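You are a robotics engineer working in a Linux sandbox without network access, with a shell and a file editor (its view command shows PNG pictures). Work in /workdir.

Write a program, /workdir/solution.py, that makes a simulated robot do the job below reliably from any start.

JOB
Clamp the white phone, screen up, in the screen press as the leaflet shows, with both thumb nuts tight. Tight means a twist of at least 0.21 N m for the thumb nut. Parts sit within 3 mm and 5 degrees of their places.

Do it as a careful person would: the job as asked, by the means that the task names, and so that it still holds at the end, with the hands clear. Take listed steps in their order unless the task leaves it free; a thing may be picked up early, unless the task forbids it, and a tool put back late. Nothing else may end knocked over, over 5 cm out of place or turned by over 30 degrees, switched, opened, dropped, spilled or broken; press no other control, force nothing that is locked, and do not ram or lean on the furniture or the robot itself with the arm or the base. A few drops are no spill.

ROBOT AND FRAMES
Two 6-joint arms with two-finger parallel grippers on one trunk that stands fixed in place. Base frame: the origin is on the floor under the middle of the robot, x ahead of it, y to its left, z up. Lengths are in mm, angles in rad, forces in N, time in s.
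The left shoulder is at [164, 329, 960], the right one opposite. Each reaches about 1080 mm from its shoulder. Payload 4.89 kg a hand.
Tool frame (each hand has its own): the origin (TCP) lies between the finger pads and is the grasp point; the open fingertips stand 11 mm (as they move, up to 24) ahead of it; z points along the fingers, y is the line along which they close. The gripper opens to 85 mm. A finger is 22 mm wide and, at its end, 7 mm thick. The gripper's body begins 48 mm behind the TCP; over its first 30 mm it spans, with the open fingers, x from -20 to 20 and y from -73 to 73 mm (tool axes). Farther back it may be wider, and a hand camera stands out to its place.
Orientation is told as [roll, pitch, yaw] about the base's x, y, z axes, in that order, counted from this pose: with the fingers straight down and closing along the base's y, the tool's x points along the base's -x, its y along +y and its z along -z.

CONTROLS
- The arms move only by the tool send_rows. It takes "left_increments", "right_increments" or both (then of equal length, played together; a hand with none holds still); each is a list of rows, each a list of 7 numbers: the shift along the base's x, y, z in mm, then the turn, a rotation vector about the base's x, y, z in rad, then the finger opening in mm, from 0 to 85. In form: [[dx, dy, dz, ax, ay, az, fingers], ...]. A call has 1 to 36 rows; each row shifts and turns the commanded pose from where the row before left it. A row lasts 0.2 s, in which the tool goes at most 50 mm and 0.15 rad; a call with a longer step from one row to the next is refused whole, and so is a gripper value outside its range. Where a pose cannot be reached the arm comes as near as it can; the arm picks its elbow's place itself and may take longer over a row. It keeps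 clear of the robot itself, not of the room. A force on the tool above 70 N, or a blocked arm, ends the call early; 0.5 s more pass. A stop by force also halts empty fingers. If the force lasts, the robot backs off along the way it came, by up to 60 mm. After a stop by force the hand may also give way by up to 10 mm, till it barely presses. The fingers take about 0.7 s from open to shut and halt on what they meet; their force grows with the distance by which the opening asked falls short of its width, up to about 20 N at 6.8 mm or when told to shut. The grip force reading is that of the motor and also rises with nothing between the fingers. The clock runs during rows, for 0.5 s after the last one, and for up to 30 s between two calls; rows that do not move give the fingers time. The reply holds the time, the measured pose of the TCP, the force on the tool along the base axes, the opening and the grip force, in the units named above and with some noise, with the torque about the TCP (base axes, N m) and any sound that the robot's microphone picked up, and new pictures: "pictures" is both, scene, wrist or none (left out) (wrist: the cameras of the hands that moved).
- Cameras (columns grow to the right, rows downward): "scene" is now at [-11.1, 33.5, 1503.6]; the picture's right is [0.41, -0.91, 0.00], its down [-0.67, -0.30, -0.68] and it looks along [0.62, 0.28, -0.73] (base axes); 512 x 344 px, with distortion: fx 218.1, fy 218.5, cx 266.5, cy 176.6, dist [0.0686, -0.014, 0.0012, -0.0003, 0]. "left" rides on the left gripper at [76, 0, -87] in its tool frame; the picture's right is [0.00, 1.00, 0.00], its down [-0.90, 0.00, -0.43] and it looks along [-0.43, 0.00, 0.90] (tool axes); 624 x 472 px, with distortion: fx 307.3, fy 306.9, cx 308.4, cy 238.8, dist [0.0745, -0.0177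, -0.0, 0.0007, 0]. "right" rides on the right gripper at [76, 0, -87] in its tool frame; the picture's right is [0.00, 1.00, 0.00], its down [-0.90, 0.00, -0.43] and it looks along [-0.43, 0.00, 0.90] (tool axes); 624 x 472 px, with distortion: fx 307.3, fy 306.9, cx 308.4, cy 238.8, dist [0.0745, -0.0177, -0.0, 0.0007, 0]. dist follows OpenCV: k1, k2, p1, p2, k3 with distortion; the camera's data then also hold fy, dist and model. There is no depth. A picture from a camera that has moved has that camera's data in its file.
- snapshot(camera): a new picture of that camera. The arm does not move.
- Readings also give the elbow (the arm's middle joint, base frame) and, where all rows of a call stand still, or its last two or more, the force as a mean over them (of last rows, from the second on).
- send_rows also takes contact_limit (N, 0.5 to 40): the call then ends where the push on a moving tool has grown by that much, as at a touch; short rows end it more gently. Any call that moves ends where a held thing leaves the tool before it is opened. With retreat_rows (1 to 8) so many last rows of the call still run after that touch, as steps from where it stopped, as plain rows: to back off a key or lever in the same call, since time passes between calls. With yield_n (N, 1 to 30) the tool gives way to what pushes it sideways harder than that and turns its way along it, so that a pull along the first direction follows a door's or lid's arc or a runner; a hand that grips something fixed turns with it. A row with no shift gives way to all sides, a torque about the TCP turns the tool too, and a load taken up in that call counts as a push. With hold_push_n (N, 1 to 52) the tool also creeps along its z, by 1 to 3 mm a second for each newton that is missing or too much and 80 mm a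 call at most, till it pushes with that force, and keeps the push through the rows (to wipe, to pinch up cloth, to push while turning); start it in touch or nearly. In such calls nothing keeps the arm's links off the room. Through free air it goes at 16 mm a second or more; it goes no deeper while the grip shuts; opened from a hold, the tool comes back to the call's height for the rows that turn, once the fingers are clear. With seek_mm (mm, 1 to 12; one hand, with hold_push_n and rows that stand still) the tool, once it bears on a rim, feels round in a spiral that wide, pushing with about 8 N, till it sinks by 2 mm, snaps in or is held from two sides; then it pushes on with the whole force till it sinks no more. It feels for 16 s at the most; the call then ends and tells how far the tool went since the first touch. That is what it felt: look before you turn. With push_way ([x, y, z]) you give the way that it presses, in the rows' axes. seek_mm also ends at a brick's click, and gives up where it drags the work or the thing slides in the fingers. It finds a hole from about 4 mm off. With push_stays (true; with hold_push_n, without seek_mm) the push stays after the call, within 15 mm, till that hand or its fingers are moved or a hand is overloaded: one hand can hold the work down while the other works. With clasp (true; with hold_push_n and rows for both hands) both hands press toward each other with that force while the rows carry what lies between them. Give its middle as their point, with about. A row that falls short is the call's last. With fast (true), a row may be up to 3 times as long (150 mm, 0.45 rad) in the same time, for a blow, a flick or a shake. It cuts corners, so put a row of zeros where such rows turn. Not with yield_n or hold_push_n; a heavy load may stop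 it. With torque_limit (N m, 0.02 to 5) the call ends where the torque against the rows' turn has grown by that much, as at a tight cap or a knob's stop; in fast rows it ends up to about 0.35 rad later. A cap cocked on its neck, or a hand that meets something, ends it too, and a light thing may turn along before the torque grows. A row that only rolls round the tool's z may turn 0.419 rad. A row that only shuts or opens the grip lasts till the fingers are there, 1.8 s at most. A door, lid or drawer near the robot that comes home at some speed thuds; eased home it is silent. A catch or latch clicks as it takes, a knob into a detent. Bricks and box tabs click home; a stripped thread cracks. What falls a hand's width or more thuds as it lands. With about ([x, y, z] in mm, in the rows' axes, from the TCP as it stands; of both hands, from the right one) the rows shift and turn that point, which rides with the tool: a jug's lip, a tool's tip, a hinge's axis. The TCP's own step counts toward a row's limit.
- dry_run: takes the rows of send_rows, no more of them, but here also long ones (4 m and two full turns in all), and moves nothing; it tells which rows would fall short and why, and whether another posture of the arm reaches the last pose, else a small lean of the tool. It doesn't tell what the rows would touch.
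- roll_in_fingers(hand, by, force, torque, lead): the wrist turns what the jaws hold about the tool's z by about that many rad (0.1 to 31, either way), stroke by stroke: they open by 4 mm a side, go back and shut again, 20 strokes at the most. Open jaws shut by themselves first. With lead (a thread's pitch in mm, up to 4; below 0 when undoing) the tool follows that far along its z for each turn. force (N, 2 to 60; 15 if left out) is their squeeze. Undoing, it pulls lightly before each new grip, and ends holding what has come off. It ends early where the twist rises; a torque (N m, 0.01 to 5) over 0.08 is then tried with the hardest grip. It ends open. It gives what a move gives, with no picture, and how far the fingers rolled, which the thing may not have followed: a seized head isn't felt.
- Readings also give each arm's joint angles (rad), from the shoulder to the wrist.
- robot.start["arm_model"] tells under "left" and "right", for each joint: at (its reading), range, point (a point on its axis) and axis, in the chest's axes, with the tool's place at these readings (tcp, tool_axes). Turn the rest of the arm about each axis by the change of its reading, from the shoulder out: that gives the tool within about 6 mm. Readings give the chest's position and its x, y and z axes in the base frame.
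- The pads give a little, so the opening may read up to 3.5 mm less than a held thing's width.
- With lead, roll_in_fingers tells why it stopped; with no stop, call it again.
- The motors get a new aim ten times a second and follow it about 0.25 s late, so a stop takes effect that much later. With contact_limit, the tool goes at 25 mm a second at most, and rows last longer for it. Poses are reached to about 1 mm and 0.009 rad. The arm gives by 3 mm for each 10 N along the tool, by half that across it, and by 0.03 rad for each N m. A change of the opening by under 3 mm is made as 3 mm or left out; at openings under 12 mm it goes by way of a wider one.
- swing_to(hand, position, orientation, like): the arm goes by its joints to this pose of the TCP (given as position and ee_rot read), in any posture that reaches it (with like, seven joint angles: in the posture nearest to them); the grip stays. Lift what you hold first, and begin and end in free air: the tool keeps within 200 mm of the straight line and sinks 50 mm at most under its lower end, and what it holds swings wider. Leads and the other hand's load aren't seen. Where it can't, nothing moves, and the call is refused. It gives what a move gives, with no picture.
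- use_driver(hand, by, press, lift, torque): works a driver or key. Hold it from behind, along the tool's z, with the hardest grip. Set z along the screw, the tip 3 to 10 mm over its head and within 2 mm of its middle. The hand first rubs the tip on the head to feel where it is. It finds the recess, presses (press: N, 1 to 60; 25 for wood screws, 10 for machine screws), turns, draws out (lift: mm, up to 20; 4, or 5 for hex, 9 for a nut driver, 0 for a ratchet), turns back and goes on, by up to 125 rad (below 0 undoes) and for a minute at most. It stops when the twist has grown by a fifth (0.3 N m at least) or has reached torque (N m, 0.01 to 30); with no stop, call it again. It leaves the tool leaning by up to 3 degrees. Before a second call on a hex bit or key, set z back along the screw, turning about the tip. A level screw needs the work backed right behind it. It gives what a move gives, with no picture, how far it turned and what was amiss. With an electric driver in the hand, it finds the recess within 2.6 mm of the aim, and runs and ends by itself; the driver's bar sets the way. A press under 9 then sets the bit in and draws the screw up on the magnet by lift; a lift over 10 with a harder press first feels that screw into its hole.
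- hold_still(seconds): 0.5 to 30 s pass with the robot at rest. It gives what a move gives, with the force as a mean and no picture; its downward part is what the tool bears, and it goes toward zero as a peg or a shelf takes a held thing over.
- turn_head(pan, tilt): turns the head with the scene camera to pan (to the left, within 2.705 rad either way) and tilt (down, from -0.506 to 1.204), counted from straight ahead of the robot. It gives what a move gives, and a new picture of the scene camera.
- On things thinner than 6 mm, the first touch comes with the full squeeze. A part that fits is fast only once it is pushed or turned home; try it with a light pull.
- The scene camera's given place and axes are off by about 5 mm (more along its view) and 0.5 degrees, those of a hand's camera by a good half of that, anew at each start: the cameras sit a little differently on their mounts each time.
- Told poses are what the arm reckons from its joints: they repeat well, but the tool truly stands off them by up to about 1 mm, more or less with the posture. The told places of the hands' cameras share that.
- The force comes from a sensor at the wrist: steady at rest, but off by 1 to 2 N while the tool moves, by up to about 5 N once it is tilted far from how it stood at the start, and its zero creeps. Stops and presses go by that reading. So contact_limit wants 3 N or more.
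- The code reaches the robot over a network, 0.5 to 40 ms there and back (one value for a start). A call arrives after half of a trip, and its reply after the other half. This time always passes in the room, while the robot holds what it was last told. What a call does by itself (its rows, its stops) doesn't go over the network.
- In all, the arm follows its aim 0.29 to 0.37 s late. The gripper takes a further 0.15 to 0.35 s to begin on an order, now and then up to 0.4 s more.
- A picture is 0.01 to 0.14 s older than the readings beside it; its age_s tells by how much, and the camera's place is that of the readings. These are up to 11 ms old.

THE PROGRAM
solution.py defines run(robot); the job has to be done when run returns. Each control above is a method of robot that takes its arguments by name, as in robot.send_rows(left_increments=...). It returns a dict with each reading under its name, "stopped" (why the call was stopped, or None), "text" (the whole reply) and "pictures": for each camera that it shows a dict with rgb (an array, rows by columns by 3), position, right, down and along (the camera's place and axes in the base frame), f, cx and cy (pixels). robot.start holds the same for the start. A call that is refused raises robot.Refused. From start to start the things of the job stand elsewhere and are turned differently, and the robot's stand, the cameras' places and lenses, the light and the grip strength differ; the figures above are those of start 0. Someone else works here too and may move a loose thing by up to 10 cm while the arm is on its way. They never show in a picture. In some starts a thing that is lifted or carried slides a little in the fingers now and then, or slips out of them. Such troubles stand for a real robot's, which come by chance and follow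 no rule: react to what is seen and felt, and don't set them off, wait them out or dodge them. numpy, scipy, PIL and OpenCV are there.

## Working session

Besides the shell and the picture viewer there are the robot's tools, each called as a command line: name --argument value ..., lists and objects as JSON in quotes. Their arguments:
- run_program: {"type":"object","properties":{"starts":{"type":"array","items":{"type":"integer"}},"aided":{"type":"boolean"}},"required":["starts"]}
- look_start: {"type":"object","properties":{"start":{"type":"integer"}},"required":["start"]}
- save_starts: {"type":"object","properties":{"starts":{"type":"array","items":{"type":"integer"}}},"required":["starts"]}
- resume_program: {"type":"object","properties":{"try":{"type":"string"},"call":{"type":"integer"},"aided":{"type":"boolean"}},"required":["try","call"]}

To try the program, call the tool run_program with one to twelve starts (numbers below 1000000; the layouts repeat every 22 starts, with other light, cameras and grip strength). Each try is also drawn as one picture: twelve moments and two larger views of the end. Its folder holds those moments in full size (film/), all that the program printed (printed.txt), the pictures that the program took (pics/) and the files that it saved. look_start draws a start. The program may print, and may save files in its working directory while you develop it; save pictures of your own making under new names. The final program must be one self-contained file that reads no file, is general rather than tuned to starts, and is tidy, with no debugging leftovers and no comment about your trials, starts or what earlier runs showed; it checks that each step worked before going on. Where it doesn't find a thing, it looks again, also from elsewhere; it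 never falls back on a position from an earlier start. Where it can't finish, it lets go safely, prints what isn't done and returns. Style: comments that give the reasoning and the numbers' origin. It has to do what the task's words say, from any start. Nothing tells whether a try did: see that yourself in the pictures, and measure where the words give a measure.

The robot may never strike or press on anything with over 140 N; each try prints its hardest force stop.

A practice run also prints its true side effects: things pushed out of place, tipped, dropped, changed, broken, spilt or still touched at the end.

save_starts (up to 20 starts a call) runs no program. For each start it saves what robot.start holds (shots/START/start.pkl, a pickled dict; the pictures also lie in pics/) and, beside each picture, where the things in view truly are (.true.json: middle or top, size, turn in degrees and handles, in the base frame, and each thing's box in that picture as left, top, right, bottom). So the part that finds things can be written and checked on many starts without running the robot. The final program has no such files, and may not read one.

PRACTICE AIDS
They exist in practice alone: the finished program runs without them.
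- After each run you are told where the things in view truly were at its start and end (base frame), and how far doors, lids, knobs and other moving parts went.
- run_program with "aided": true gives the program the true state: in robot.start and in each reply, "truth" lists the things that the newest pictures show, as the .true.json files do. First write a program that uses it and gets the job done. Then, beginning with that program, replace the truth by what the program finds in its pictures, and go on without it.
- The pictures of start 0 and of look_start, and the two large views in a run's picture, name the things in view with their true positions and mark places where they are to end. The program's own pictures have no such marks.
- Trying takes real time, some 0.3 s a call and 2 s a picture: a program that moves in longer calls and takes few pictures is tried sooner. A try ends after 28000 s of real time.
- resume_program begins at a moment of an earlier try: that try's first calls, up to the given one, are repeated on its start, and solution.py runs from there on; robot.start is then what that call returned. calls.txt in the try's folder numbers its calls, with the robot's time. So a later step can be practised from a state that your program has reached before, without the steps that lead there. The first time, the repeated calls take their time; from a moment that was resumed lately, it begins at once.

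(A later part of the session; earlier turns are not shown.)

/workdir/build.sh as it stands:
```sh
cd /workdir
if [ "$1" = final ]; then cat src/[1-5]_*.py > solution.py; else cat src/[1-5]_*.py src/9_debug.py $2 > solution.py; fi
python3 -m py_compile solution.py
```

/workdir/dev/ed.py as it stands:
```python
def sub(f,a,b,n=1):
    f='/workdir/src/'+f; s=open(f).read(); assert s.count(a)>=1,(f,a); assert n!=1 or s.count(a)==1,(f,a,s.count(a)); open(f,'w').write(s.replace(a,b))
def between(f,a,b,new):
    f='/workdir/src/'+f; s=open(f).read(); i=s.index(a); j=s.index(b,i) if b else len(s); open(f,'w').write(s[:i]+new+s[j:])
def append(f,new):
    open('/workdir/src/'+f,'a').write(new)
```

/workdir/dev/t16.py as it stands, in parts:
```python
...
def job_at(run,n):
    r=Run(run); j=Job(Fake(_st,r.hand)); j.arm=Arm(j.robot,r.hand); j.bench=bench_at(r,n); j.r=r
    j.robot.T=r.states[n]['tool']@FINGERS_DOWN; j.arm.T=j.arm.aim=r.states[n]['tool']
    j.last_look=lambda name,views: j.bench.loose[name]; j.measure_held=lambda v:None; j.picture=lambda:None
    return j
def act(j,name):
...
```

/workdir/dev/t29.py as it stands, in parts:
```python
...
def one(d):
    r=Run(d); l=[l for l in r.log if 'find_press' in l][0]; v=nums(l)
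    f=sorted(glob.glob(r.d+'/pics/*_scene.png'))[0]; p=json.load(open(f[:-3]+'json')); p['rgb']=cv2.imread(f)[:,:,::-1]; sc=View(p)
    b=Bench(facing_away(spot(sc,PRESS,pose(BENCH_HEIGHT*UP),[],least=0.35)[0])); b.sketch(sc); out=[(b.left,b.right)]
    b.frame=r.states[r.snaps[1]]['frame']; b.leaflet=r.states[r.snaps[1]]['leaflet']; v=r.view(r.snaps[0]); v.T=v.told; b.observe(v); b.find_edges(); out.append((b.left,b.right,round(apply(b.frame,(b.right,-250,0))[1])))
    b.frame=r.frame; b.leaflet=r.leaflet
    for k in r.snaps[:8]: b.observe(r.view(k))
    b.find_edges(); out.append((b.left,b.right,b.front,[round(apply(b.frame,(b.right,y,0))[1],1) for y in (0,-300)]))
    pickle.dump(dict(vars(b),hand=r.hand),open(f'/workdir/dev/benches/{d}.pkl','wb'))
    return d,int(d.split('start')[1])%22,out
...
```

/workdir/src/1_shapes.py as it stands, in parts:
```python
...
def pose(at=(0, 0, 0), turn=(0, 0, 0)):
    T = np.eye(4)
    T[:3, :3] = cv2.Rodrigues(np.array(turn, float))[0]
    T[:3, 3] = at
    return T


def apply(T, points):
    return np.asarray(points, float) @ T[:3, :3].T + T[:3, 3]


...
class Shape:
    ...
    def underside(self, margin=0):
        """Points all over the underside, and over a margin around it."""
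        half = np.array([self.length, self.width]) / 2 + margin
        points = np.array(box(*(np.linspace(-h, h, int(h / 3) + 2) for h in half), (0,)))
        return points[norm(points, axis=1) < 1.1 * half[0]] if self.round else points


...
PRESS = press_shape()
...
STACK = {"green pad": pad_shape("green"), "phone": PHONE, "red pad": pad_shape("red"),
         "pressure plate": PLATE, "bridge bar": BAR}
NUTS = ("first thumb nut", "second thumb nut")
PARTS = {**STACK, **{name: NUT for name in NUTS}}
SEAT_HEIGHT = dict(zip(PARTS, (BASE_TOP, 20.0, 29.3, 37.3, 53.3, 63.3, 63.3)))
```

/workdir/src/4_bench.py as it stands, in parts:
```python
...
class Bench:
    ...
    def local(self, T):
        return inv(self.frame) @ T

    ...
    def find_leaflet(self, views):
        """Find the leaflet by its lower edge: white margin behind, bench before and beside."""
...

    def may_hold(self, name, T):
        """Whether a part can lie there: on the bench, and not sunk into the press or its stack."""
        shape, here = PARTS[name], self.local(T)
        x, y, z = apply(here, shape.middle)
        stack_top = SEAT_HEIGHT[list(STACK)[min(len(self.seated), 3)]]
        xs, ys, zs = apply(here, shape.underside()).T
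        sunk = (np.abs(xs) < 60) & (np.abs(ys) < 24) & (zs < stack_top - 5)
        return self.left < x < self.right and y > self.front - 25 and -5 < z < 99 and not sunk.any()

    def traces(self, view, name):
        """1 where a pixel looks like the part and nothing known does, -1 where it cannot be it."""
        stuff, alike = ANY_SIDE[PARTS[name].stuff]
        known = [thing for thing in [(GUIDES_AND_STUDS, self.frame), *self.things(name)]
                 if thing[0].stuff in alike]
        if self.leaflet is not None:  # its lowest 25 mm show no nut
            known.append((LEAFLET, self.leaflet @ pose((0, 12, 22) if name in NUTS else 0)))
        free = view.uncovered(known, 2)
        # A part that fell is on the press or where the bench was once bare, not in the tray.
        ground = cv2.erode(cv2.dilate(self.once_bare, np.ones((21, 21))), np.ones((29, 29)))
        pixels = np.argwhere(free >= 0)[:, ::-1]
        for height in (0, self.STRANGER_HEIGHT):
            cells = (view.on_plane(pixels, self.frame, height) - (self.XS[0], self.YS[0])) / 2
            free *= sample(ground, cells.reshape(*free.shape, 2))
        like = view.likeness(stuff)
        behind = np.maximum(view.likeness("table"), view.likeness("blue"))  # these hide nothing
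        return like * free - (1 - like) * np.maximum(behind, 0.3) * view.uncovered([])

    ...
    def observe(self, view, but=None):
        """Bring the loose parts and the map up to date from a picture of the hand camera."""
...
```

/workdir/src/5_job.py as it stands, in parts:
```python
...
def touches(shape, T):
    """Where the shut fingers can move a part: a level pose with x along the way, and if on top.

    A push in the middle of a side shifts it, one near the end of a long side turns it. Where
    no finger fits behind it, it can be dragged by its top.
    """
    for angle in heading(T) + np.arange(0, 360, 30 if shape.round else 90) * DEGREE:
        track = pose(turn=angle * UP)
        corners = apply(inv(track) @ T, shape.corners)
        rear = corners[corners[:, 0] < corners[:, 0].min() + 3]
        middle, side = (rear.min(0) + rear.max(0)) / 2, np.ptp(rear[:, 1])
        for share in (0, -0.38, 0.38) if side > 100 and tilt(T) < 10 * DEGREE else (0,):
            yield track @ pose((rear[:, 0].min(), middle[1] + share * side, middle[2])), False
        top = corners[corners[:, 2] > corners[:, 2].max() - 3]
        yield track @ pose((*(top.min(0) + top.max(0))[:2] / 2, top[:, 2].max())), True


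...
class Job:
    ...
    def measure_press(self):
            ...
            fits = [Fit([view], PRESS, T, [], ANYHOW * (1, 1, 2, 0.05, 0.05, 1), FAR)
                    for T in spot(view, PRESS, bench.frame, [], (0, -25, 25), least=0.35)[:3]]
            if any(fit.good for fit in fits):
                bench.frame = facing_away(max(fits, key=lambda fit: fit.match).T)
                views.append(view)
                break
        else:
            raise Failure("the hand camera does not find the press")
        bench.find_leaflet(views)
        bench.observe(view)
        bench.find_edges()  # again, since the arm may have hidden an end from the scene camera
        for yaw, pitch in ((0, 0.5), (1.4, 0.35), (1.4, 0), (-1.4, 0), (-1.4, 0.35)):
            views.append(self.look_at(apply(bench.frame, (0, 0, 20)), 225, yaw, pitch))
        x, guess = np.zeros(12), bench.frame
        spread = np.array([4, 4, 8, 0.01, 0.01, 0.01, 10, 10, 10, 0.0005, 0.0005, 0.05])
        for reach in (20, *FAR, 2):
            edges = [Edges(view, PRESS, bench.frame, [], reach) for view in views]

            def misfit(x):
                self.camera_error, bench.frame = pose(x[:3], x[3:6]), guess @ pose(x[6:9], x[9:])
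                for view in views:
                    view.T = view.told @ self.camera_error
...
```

```bash
cd /workdir && python3 - <<'E'
exec(open('/workdir/dev/lib.py').read())
for d in ('020_start24','029_start33','030_start101','030_start100','029_start32'):
    b=pickle.load(open(f'dev/benches/{d}.pkl','rb'))
    print(d,{n[:6]:round((inv(b['frame'])@T)[2,3],1) for n,T in b['loose'].items()})
E
grep -h "locate\|pick " runs/029_start33/log.txt runs/030_start101/log.txt | cut -c1-170 | head -24
```

```text
020_start24 {'green ': np.float64(-6.1), 'red pa': np.float64(-6.2), 'first ': np.float64(-6.0), 'pressu': np.float64(0.0), 'bridge': np.float64(0.2), 'second': np.float64(0.0)}
029_start33 {'green ': np.float64(-4.6), 'red pa': np.float64(-4.5), 'pressu': np.float64(-4.8), 'first ': np.float64(-4.4), 'second': np.float64(-4.6), 'bridge': np.float64(0.0), 'phone': np.float64(0.0)}
030_start101 {'green ': np.float64(-5.2), 'phone': np.float64(-5.2), 'red pa': np.float64(-5.1), 'pressu': np.float64(-5.0), 'first ': np.float64(-5.1), 'second': np.float64(-5.1), 'bridge': np.float64(0.0)}
030_start100 {'green ': np.float64(-4.3), 'phone': np.float64(-4.1), 'red pa': np.float64(-4.4), 'first ': np.float64(-4.5), 'second': np.float64(-4.4), 'bridge': np.float64(0.0), 'pressu': np.float64(-0.1)}
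029_start32 {'green ': np.float64(2.2), 'phone': np.float64(2.9), 'red pa': np.float64(2.5), 'first ': np.float64(2.8), 'pressu': np.float64(0.1), 'bridge': np.float64(-0.1), 'second': np.float64(0.0)}
  74.3 #23  locate green pad [1040.38  -41.19  740.06] [  -0.2   -0.1 -167.7] local [-224.46  120.71   -0.49] [ -0.2  -0.1 -77.4]
  96.5 #33  pick green pad exact=False askew=False cost 8.0 w 59.4 stance [40. -1. -2.] grasp [ 4.18 -0.06 23.61] [ -0.1 -40.2 179.8] open 56.8 slack 9 side 374
 123.7 #41  locate green pad [ 760.79 -275.8   740.24] [  -0.1    0.  -107.3] local [  11.65 -157.61   -0.26] [ -0.1   0.  -16.9]
 136.9 #49  pick green pad exact=True askew=False cost 0.0 w 59.4 stance [ 0.  0. 72.] grasp [-0.12 -0.02 21.34] [  -0.1   -0.1 -180. ] open 56.8 slack 211 side 184
 162.2 #66  locate green pad [ 918.29 -264.42  751.67] [  0.6  -0.1 -90.3] local [-0.57 -0.18 11.17] [ 0.6 -0.2  0. ]
 166.7 #68  locate phone [779.83 -65.07 741.4 ] [ 0.2  0.6 -6. ] local [-199.17 -139.7     0.86] [ 0.2  0.6 84.3]
 169.9 #70  !! pick the phone is not where it was
 192.6 #79  locate phone [716.55 -36.71 740.38] [ 0.7 -0.1 -6.1] local [-227.19 -203.14   -0.17] [ 0.7 -0.1 84.2]
 215.2 #87  pick phone exact=True askew=False cost 0.0 w 59.4 stance [  0.   0. -26.] grasp [-0.26 -0.04 20.72] [ 0.1 -0.1 -0.1] open 59.2 slack 166 side 398
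 239.6 #102 locate phone [ 918.44 -265.56  760.57] [  1.3   0.3 -90.2] local [ 0.56 -0.02 20.06] [1.3 0.3 0.1]
 243.9 #104 locate red pad [ 902.77 -476.02  739.72] [-0.3 -0.4 65. ] local [211.1  -14.55  -0.74] [ -0.3  -0.4 155.3]
 259.6 #115 pick red pad exact=True askew=False cost 0.0 w 59.4 stance [ 0.  0. 78.] grasp [-0.5   0.05 20.96] [-0.1 -0.2 -0.1] open 57.2 slack 81 side 11
 283.0 #129 locate red pad [ 918.9  -265.18  769.78] [ 1.2 -0.3 89.6] local [ 0.18  0.44 29.28] [  1.2  -0.3 179.9]
 304.2 #136 locate pressure plate [632.73  20.72 813.05] [  1.6  -8.5 -88.8] local [-284.18 -287.27   72.48] [ 1.6 -8.5  1.5]
 322.7 #139 !! pick the pressure plate is not where it was
 369.7 #152 locate pressure plate [ 760.93 -508.19  739.66] [ -0.5  -0.3 -66.6] local [ 244.04 -156.22   -0.8 ] [-0.5 -0.4 23.8]
 385.3 #161 pick pressure plate exact=True askew=False cost 0.5 w 59.2 stance [  3.  -4. -50.] grasp [-0.58  0.09 21.13] [-0.2 -5.3  0.1] open 59.2 slack 229 side 8
 405.4 #172 locate pressure plate [ 917.97 -265.01  777.88] [ -0.5   0.1 -90.1] local [ 0.01 -0.49 37.38] [-0.5  0.1  0.3]
 409.6 #174 locate bridge bar [ 705.9  -222.55  740.5 ] [-0.7  0.1 75.9] local [ -41.3  -212.79   -0.01] [ -0.7   0.2 166.2]
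 424.9 #184 pick bridge bar exact=True askew=False cost 0.0 w 23.8 stance [-0.  0. 70.] grasp [ 0.22 -0.05 25.28] [0.1 0.  0.1] open 24.0 slack 249 side 230
 445.6 #196 locate bridge bar [ 918.09 -264.51  794.  ] [-0.9 -0.1 89.9] local [-0.49 -0.38 53.5 ] [  -0.9   -0.1 -179.8]
 449.3 #198 locate first thumb nut [ 809.97 -318.24  737.56] [  0.6   0.  -90. ] local [  53.83 -108.2    -2.93] [ 0.6 -0.   0.3]
 461.6 #207 pick first thumb nut exact=True askew=False cost 0.0 w 29.1 stance [-0. -0.  2.] grasp [-0.17 -0.06 27.04] [ -0.1   0.1 179.9] open 28.1 slack 170 side 148
 486.9 #219 locate first thumb nut [ 918.93 -175.1   810.3 ] [  0.    0.  -90.3] local [-89.91  -0.02  69.78] [0. 0. 0.]
```

```bash
cd /workdir && python3 - <<'E'
exec(open('/workdir/dev/ed.py').read())
sub('5_job.py','''        bench.find_leaflet(views)
        for view in views:
            bench.observe(view)
        return True
''','''        bench.find_leaflet(views)
        bench.loose.clear()  # what was found before the camera was measured lies too high or low
        for view in views:
            bench.observe(view)
        return True
''')
between('4_bench.py','    def may_hold(','    def traces(','''    def may_hold(self, name, T):
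        """Whether a part can lie there: on the bench, not sunk into the stack, nor in the air."""
        shape, here = PARTS[name], self.local(T)
        x, y, z = apply(here, shape.middle)
        stack_top = SEAT_HEIGHT[list(STACK)[min(len(self.seated), 3)]]
        xs, ys, zs = apply(here, shape.underside()).T
        sunk = (np.abs(xs) < 60) & (np.abs(ys) < 24) & (zs < stack_top - 5)
        over_press = (np.abs(xs) < PRESS.length / 2) & (np.abs(ys) < PRESS.width / 2)
        return (self.left < x < self.right and y > self.front - 25 and -5 < z < 99
                and not sunk.any() and (over_press | (zs < self.STRANGER_HEIGHT)).any())

''')
E
sed -i 's/    b.frame=r.frame; b.leaflet=r.leaflet/    b.frame=r.frame; b.leaflet=r.leaflet; b.loose.clear()/' dev/t29.py
export OMP_NUM_THREADS=1 OPENBLAS_NUM_THREADS=1; sed -i 's/Pool(4)/Pool(2)/' dev/t29.py; python3 dev/t29.py > /tmp/t29.txt; python3 dev/t30.py 8
```

```text
030_start110 0 0.0 | 0.0 | 0.0 | 0.0 | 0.0 | 0.0 | 0.0 217.1
030_start111 1 0.0 | 0.0 | R15>2.0 | 0.0 | 0.0 | R5>0.0 | 0.0 8.0
020_start24 2 0.0 | - | 0.0 | 1.3 | 0.0 | 0.0 | 0.0 11.4
020_start25 3 1.0 | 0.0 | 0.0 | 0.0 | 0.0 | 0.0 | 0.0 15.2
029_start26 4 0.0 | 0.0 | 1.5 | 0.0 | 0.0 | R6>0.0 | R5>0.0 9.0
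020_start27 5 0.0 | 0.0 | 0.0 | 0.0 | 0.0 | 0.0 | 0.0 35.4
020_start28 6 0.5 | - | 0.5 | 0.0 | 0.0 | R6>0.0 | 0.0 10.6
020_start29 7 [the green pad cannot be set in as it is held]FAIL | 0.0 | 2.0 | 0.5 | 0.0 | 0.0 | 0.0 14.4
029_start30 8 2.0 | 0.0 | 1.5 | 0.0 | 0.0 | R4>0.0 | 0.0 11.4
029_start31 9 0.0 | 0.0 | 0.0 | 0.0 | 0.0 | R4>0.0 | R6>0.0 27.9
029_start32 10 0.0 | 0.0 | 1.0 | 0.0 | 0.0 | 0.0 | 0.0 21.2
029_start33 11 R8>2.0 | 0.0 | 0.5 | R12>3.0 | 0.0 | 0.0 | 0.0 23.2
030_start100 12 0.5 | 0.0 | 0.0 | 0.0 | 0.0 | R4>0.0 | 0.0 20.2
030_start101 13 0.0 | 0.0 | 0.0 | 0.0 | 0.0 | R4>0.0 | 0.0 11.4
030_start102 14 0.0 | 2.7 | 0.5 | 1.0 | 0.0 | R6>0.0 | 0.0 8.4
030_start103 15 0.0 | 0.0 | 0.0 | 0.0 | 0.0 | 0.0 | 0.0 257.1
030_start104 16 0.5 | 0.0 | 0.0 | 0.0 | 0.0 | 0.0 | 0.0 11.8
030_start105 17 NR7>2.0 | 0.0 | 1.0 | 1.5 | 0.0 | R4>0.0 | 0.0 11.7
030_start106 18 4.0 | 0.0 | 1.0 | 0.0 | 0.0 | 0.0 | R4>0.0 8.4
030_start107 19 1.0 | 0.0 | 0.0 | 0.0 | 0.0 | 0.0 | 0.0 14.4
030_start108 20 R13>2.0 | 0.0 | 0.0 | 0.0 | 0.0 | 0.0 | 0.0 19.4
030_start109 21 N1.5 | 0.0 | 0.0 | 0.0 | 0.0 | 0.0 | R5>0.0 12.0
```

```bash
cd /workdir && grep -n "DROP\|!!\|locate\|triang\|push_poses" runs/030_start106/log.txt | cut -c1-200 | sed -n 14,44p; echo; grep -n "DROP\|!!\|locate\|triang\|push_poses\|survey\|thud" runs/030_start110/log.txt | cut -c1-200 | sed -n 20,70p
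```

```text
66: 292.8 #141 !! follow stopped in row 3 (right hand): the held thing left the tool; the commanded pose is now the measured one
68: 319.4 #151 triangulate pressure plate guess [-0.17  0.6  37.49] -> [-0.21  0.71 37.24] [-0.5 -0.2 -0.1]
69: 319.4 #151 locate pressure plate [ 868.   -214.35  777.5 ] [ -0.5  -0.2 -90.1] local [-0.21  0.71 37.24] [-0.5 -0.2 -0.1]
71: 334.8 #153 locate bridge bar [ 634.03 -228.05  740.45] [-0.7  0.2 88.2] local [  13.25 -233.27    0.16] [ -0.7   0.2 178.2]
75: 349.9 #162 DROP bridge bar [  1.1  -23.99  82.46] [ -0.    0.  179.8]
76: 356.5 #165 !! travel practice drop
78: 383.9 #175 triangulate bridge bar guess [  0.81 -89.52   0.11] -> [  0.65 -89.58  -0.11] [ 0.8 -0.1  4.1]
79: 383.9 #175 locate bridge bar [ 777.71 -215.31  740.16] [  0.8  -0.2 -85.8] local [  0.65 -89.58  -0.11] [ 0.8 -0.1  4.1]
90: 431.8 #197 locate bridge bar [ 866.97 -213.41  793.7 ] [  0.6  -0.5 -90.2] local [-1.16 -0.32 53.44] [ 0.6 -0.5 -0.3]
92: 435.9 #199 locate first thumb nut [ 692.39 -190.6   741.4 ] [  0.4   0.1 -89.9] local [ -24.14 -174.87    1.12] [0.4 0.1 0. ]
96: 446.9 #207 DROP first thumb nut [-87.04  -6.91  85.  ] [  0.   -0.  -17.6]
97: 453.1 #210 !! travel practice drop
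99: 478.3 #220 triangulate first thumb nut guess [-89.18 -19.87  16.52] -> [-89.06 -18.08  12.08] [ 0.5 -1.1 -0. ]
100: 478.3 #220 locate first thumb nut [ 849.12 -125.53  752.33] [  0.5  -1.1 -89.9] local [-89.06 -18.08  12.08] [ 0.5 -1.1 -0. ]
101: 478.3 #220 !! nudge there is no room to take or to push the first thumb nut
103: 490.9 #224 locate first thumb nut [ 848.94 -125.6   753.14] [  0.8  -1.1 -89.9] local [-88.99 -18.26  12.89] [ 0.8 -1.  -0. ]
104: 490.9 #224 !! nudge there is no room to take or to push the first thumb nut
106: 497.9 #228 locate first thumb nut [ 848.73 -125.47  753.69] [  1.   -1.  -89.9] local [-89.12 -18.47  13.44] [ 1. -1. -0.]
107: 497.9 #228 !! nudge there is no room to take or to push the first thumb nut
109: 504.8 #232 locate first thumb nut [ 848.65 -125.23  753.96] [  1.   -0.8 -89.9] local [-89.36 -18.55  13.71] [ 1.  -0.8  0. ]
110: 504.8 #232 !! nudge there is no room to take or to push the first thumb nut
112: 511.7 #236 locate first thumb nut [ 848.74 -125.23  754.3 ] [  1.   -0.7 -89.9] local [-89.35 -18.46  14.05] [ 1.  -0.7  0. ]
113: 511.7 #236 !! nudge there is no room to take or to push the first thumb nut
115: 518.8 #240 locate first thumb nut [ 848.66 -125.23  754.58] [  1.1  -0.6 -89.9] local [-89.36 -18.53  14.33] [ 1.1 -0.6  0. ]
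116: 518.8 #240 !! nudge there is no room to take or to push the first thumb nut
118: 526.1 #244 locate first thumb nut [ 848.6  -125.24  754.82] [  1.1  -0.5 -89.9] local [-89.35 -18.6   14.57] [ 1.1 -0.5  0. ]
119: 526.1 #244 !! nudge there is no room to take or to push the first thumb nut
121: 533.5 #248 locate first thumb nut [ 848.44 -125.07  754.84] [  0.9  -0.4 -89.9] local [-89.51 -18.76  14.59] [ 0.9 -0.4  0. ]
122: 533.5 #248 !! nudge there is no room to take or to push the first thumb nut
124: 540.8 #252 locate first thumb nut [ 848.34 -125.28  754.82] [  0.7  -0.2 -89.9] local [-89.31 -18.86  14.57] [ 0.7 -0.2  0. ]
125: 540.8 #252 !! nudge there is no room to take or to push the first thumb nut

76: 337.6 #152 locate pressure plate [731.66 496.36 776.89] [ -0.8  -0.  -45.3] local [ 0.3   0.43 37.14] [-0.8 -0.  -0.2]
78: 342.1 #154 locate bridge bar [625.74 281.55 739.95] [  0.8   0.1 -45.3] local [  77.73 -226.22    0.19] [ 0.8  0.  -0.2]
82: 358.1 #164 DROP bridge bar [  1.57 -47.11  72.85] [ 0. -0. -0.]
83: 364.8 #167 !! travel practice drop
85: 393.2 #177 triangulate bridge bar guess [   5.6  -107.33   -0.09] -> [   5.63 -107.09    0.  ] [ -1.3   0.  178. ]
86: 393.2 #177 locate bridge bar [659.25 416.7  739.77] [ -1.3   0.  132.9] local [   5.63 -107.09    0.  ] [ -1.3   0.  178. ]
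97: 436.0 #199 locate bridge bar [730.75 496.04 793.37] [ -0.7   0.6 134.5] local [-0.12 -0.44 53.61] [ -0.7   0.6 179.6]
99: 439.7 #201 locate first thumb nut [593.58 447.23 740.98] [  0.6   0.1 -45.1] local [ -62.34 -132.07    1.2 ] [0.6 0.1 0. ]
103: 450.8 #209 DROP first thumb nut [-77.4  -42.92  76.26] [ -0.1   0.1 -49.3]
104: 457.4 #212     send_rows {} ['heard: thud, thud'] [645.4, 521.0, 843.4]  F [-0.4, 0.5, 0.4] T [-0.09, -0.07, -0.02] 0.0
105: 457.4 #212 !! travel practice drop
107: 482.1 #222 triangulate first thumb nut guess [-77.49 -42.55  -0.  ] -> None
108: 522.9 #236 survey ('first thumb nut',) edges -2000 368.0 -270.0 second th [583. 571. 741.]; first thu [212. 786. 760.]
109: 544.2 #243 triangulate first thumb nut guess [-577.85 -166.48   20.  ] -> [-582.74 -168.39   52.95] [178.7   0.  121.6]
110: 544.2 #243 locate first thumb nut [200.57 790.25 792.79] [178.7  -0.   76.5] local [-582.74 -168.39   52.95] [178.7   0.  121.6]
111: 553.2 #244 !! follow the arm fell short
113: 577.1 #253 triangulate first thumb nut guess [-585.22 -167.56   20.  ] -> [-587.54 -174.46   31.54] [  4.6   0.  -94.5]
114: 577.1 #253 locate first thumb nut [192.87 789.37 771.38] [   4.6   -0.  -139.6] local [-587.54 -174.46   31.54] [  4.6   0.  -94.5]
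115: 586.5 #255 !! pick the first thumb nut is not where it was
117: 609.5 #264 triangulate first thumb nut guess [-585.8  -169.08   20.  ] -> [-587.4  -174.19   31.21] [  2.2   0.  -93.1]
118: 609.5 #264 locate first thumb nut [193.16 789.46 771.06] [   2.2   -0.  -138.2] local [-587.4  -174.19   31.21] [  2.2   0.  -93.1]
119: 618.8 #266 !! pick the first thumb nut is not where it was
121: 641.7 #275 triangulate first thumb nut guess [-585.59 -169.02   20.  ] -> [-587.31 -175.55   31.89] [  5.5   0.  127.1]
122: 641.7 #275 locate first thumb nut [192.26 788.44 771.74] [ 5.5 -0.  82. ] local [-587.31 -175.55   31.89] [  5.5   0.  127.1]
123: 641.7 #275 push_poses touch [-577.77 -186.6    41.82] [ -0.    0.  127.1] top=False 40 mm [-568.12 -199.36   58.12] [ -0.    0.  127.1]
124: 641.7 #275 push_poses touch [-586.18 -174.69   48.16] [ -0.    0.  127.1] top=True 40 mm [-586.18 -174.69   72.46] [ -0.    0.  127.1]
125: 641.7 #275 push_poses touch [-572.66 -180.01   41.25] [ -0.    0.  157.1] top=False 40 mm [-557.93 -186.24   57.55] [  0.   -0.  -22.9]
126: 641.7 #275 push_poses touch [-586.18 -174.69   48.16] [ -0.    0.  157.1] top=True 40 mm [-586.18 -174.69   72.46] [  0.   -0.  -22.9]
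127: 641.7 #275 push_poses touch [-571.7  -173.71   40.87] [  -0.     0.  -172.9] top=False 40 mm [-555.82 -171.74   57.17] [ 0.  -0.   7.1]
128: 641.7 #275 push_poses touch [-586.18 -174.69   48.16] [  -0.     0.  -172.9] top=True 40 mm [-586.18 -174.69   72.46] [ 0.  -0.   7.1]
129: 641.7 #275 push_poses touch [-574.61 -165.94   40.56] [   0.     0.  -142.9] top=False 60 mm [-561.85 -156.29   56.86] [-0.  -0.  37.1]
130: 641.7 #275 push_poses touch [-586.18 -174.69   48.16] [   0.     0.  -142.9] top=True 60 mm [-586.18 -174.69   72.46] [-0.  -0.  37.1]
131: 641.7 #275 push_poses touch [-581.29 -161.02   40.87] [   0.     0.  -112.9] top=False 20 mm [-575.06 -146.29   57.17] [-0.  -0.  67.1]
132: 641.7 #275 push_poses touch [-586.18 -174.69   48.16] [   0.     0.  -112.9] top=True 20 mm [-586.18 -174.69   72.46] [-0.  -0.  67.1]
133: 641.7 #275 push_poses touch [-587.62 -160.24   41.25] [  0.    0.  -82.9] top=False 20 mm [-589.59 -144.36   57.55] [-0.  -0.  97.1]
134: 641.7 #275 push_poses touch [-586.18 -174.69   48.16] [  0.    0.  -82.9] top=True 20 mm [-586.18 -174.69   72.46] [-0.  -0.  97.1]
135: 641.7 #275 push_poses touch [-595.34 -163.35   41.82] [  0.   -0.  -52.9] top=False 20 mm [-604.99 -150.59   58.12] [ -0.    0.  127.1]
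136: 641.7 #275 push_poses touch [-586.18 -174.69   48.16] [  0.   -0.  -52.9] top=True 20 mm [-586.18 -174.69   72.46] [ -0.    0.  127.1]
137: 641.7 #275 push_poses touch [-600.45 -169.94   42.4 ] [  0.   -0.  -22.9] top=False 20 mm [-615.19 -163.71   58.7 ] [ -0.    0.  157.1]
138: 641.7 #275 push_poses touch [-586.18 -174.69   48.16] [  0.   -0.  -22.9] top=True 20 mm [-586.18 -174.69   72.46] [ -0.    0.  157.1]
139: 641.7 #275 push_poses touch [-601.41 -176.24   42.78] [ 0.  -0.   7.1] top=False 20 mm [-617.29 -178.22   59.08] [  -0.     0.  -172.9]
140: 641.7 #275 push_poses touch [-586.18 -174.69   48.16] [ 0.  -0.   7.1] top=True 20 mm [-586.18 -174.69   72.46] [  -0.     0.  -172.9]
141: 641.7 #275 push_poses touch [-598.5  -184.01   43.09] [-0.  -0.  37.1] top=False 80 mm [-611.27 -193.66   59.39] [   0.     0.  -142.9]
142: 641.7 #275 push_poses touch [-586.18 -174.69   48.16] [-0.  -0.  37.1] top=True 80 mm [-586.18 -174.69   72.46] [   0.     0.  -142.9]
143: 641.7 #275 push_poses touch [-591.82 -188.93   42.78] [-0.  -0.  67.1] top=False 60 mm [-598.05 -203.67   59.08] [   0.     0.  -112.9]
144: 641.7 #275 push_poses touch [-586.18 -174.69   48.16] [-0.  -0.  67.1] top=True 140 mm [-586.18 -174.69   72.46] [   0.     0.  -112.9]
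145: 641.7 #275 push_poses touch [-585.49 -189.71   42.4 ] [-0.  -0.  97.1] top=False 60 mm [-583.52 -205.59   58.7 ] [  0.    0.  -82.9]
146: 641.7 #275 push_poses touch [-586.18 -174.69   48.16] [-0.  -0.  97.1] top=True 40 mm [-586.18 -174.69   72.46] [  0.    0.  -82.9]
151: 683.4 #291 triangulate first thumb nut guess [-586.22 -171.1    20.  ] -> [-588.47 -175.53   51.18] [177.4  -0.  125.4]
152: 683.4 #291 locate first thumb nut [191.47 789.27 791.02] [177.4  -0.   80.3] local [-588.47 -175.53   51.18] [177.4  -0.  125.4]
153: 694.0 #293 !! follow the arm fell short
```

```bash
cd /workdir && cat dev/show.py; python3 dev/show.py 030_start110:239,241,243 030_start106:216,218,220 && echo ok
```

```text
exec(open('/workdir/dev/lib.py').read())
ims=[]
for a in sys.argv[1:]:
    run,ns=a.split(':'); r=Run(run)
    for n in ns.split(','):
        n=max(k for k in r.snaps if k<=int(n)); ims.append(draw(r.view(n),z=0.9))
save(ims,3)
ok
```

View /workdir/view/a.png

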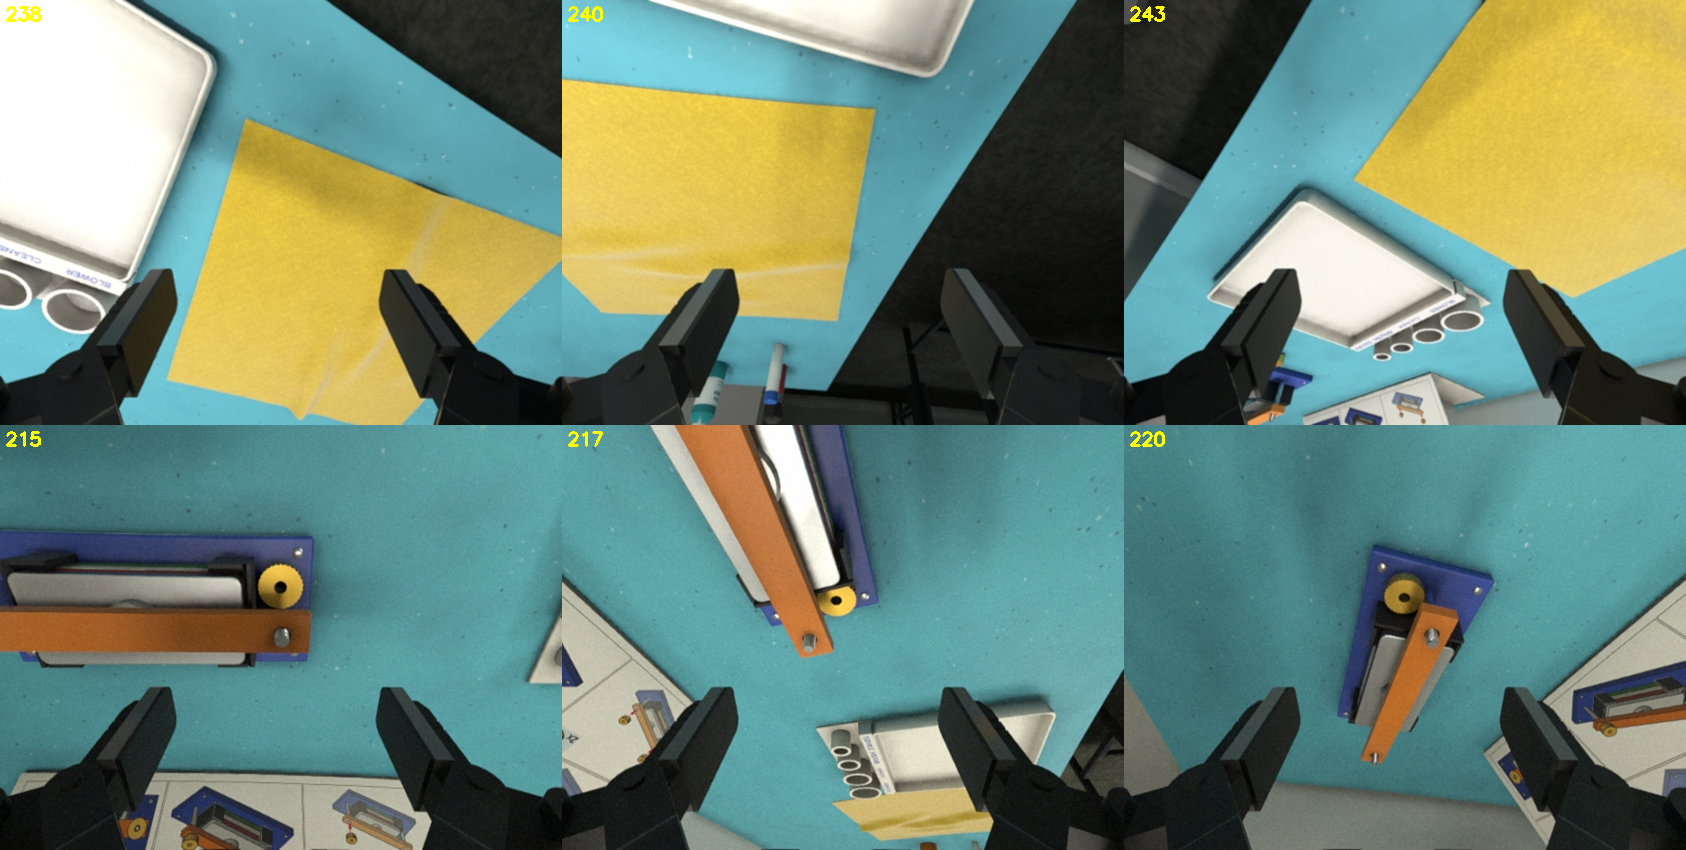

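```bash
cd /workdir && python3 - <<'E'
exec(open('/workdir/dev/ed.py').read())
sub('4_bench.py','''        # A part that fell is on the press or where the bench was once bare, not in the tray.
        ground = cv2.erode(cv2.dilate(self.once_bare, np.ones((21, 21))), np.ones((29, 29)))
''','''        # A part that fell is on the press or near it where the bench was once bare; this leaves
        # out other things of its colour, such as the tray and the cloth.
        ground = cv2.erode(cv2.dilate(self.once_bare, np.ones((21, 21))), np.ones((29, 29)))
        ground[:, np.abs(self.XS) > 450] = 0
''')
sub('5_job.py','''    no finger fits behind it, it can be dragged by its top.
''','''    no finger fits behind it, it can be dragged by the middle or the leading edge of its top.
''')
sub('5_job.py','''        yield track @ pose((*(top.min(0) + top.max(0))[:2] / 2, top[:, 2].max())), True
''','''        middle, most = (top.min(0) + top.max(0)) / 2, top.max(0)
        for x in {middle[0], max(middle[0], most[0] - 6)}:
            yield track @ pose((x, middle[1], most[2])), True
''')
E
cat > dev/t31.py <<'E'
import sys; sys.argv=['x']
exec(open('/workdir/dev/t16.py').read())
j=job_at('030_start106',220); b=j.bench
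for p in ((-89,-18,12),(-89,18,12),(89,-14,12),(-103,-5,12),(-100,-12,12),(-88,-25,12),(104,0,12)):
    b.loose[NUTS[0]]=b.frame@P(p,(0,0,0)); j.pushes=[]; act(j,NUTS[0])
E
python3 dev/t31.py
```

```text
first thumb nut at [-89. -18.  12.] [-0.  0. -0.]
  pushed to [-128.84  -41.     12.  ] [ 0. -0.  0.] tool [-131.63  -75.41   72.46] [ 37.01 -33.82   7.24]
   t 2.6
first thumb nut at [-89.  18.  12.] [-0.  0. -0.]
   there is no room to take or to push the first thumb nut
   t 2.8
first thumb nut at [ 89. -14.  12.] [-0.  0. -0.]
  pushed to [ 89. -60.  12.] [ 0. -0.  0.] tool [  89.01 -100.47   71.25] [ -30.     -0.01 -180.  ]
   t 2.0
first thumb nut at [-103.   -5.   12.] [-0.  0. -0.]
   there is no room to take or to push the first thumb nut
   t 3.9
first thumb nut at [-100.  -12.   12.] [-0.  0. -0.]
  pushed to [-100.  -58.   12.] [ 0. -0.  0.] tool [-99.99 -98.47  71.25] [ -30.     -0.01 -180.  ]
   t 3.5
first thumb nut at [-88. -25.  12.] [-0.  0. -0.]
  pushed to [-124.    -25.     12.01] [ 0.   -0.    0.01] tool [-127.99  -43.92   74.3 ] [ -20.     -0.01 -180.  ]
   t 2.0
first thumb nut at [104.  -0.  12.] [-0.  0. -0.]
  grasp 0.0 True False 29.1 [ 0.    0.   26.99] [0. 0. 0.] tool [104.     0.    38.99] [-0.  0. -0.]
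  laid [144.   -2.   -3.1] [  0.   0. 180.] stance [ -0.  -0. -85.]
   t 0.4
```

```bash
cd /workdir && sh build.sh && wc -l solution.py && grep -c DROPS solution.py
```

```text
1925 solution.py
0
```

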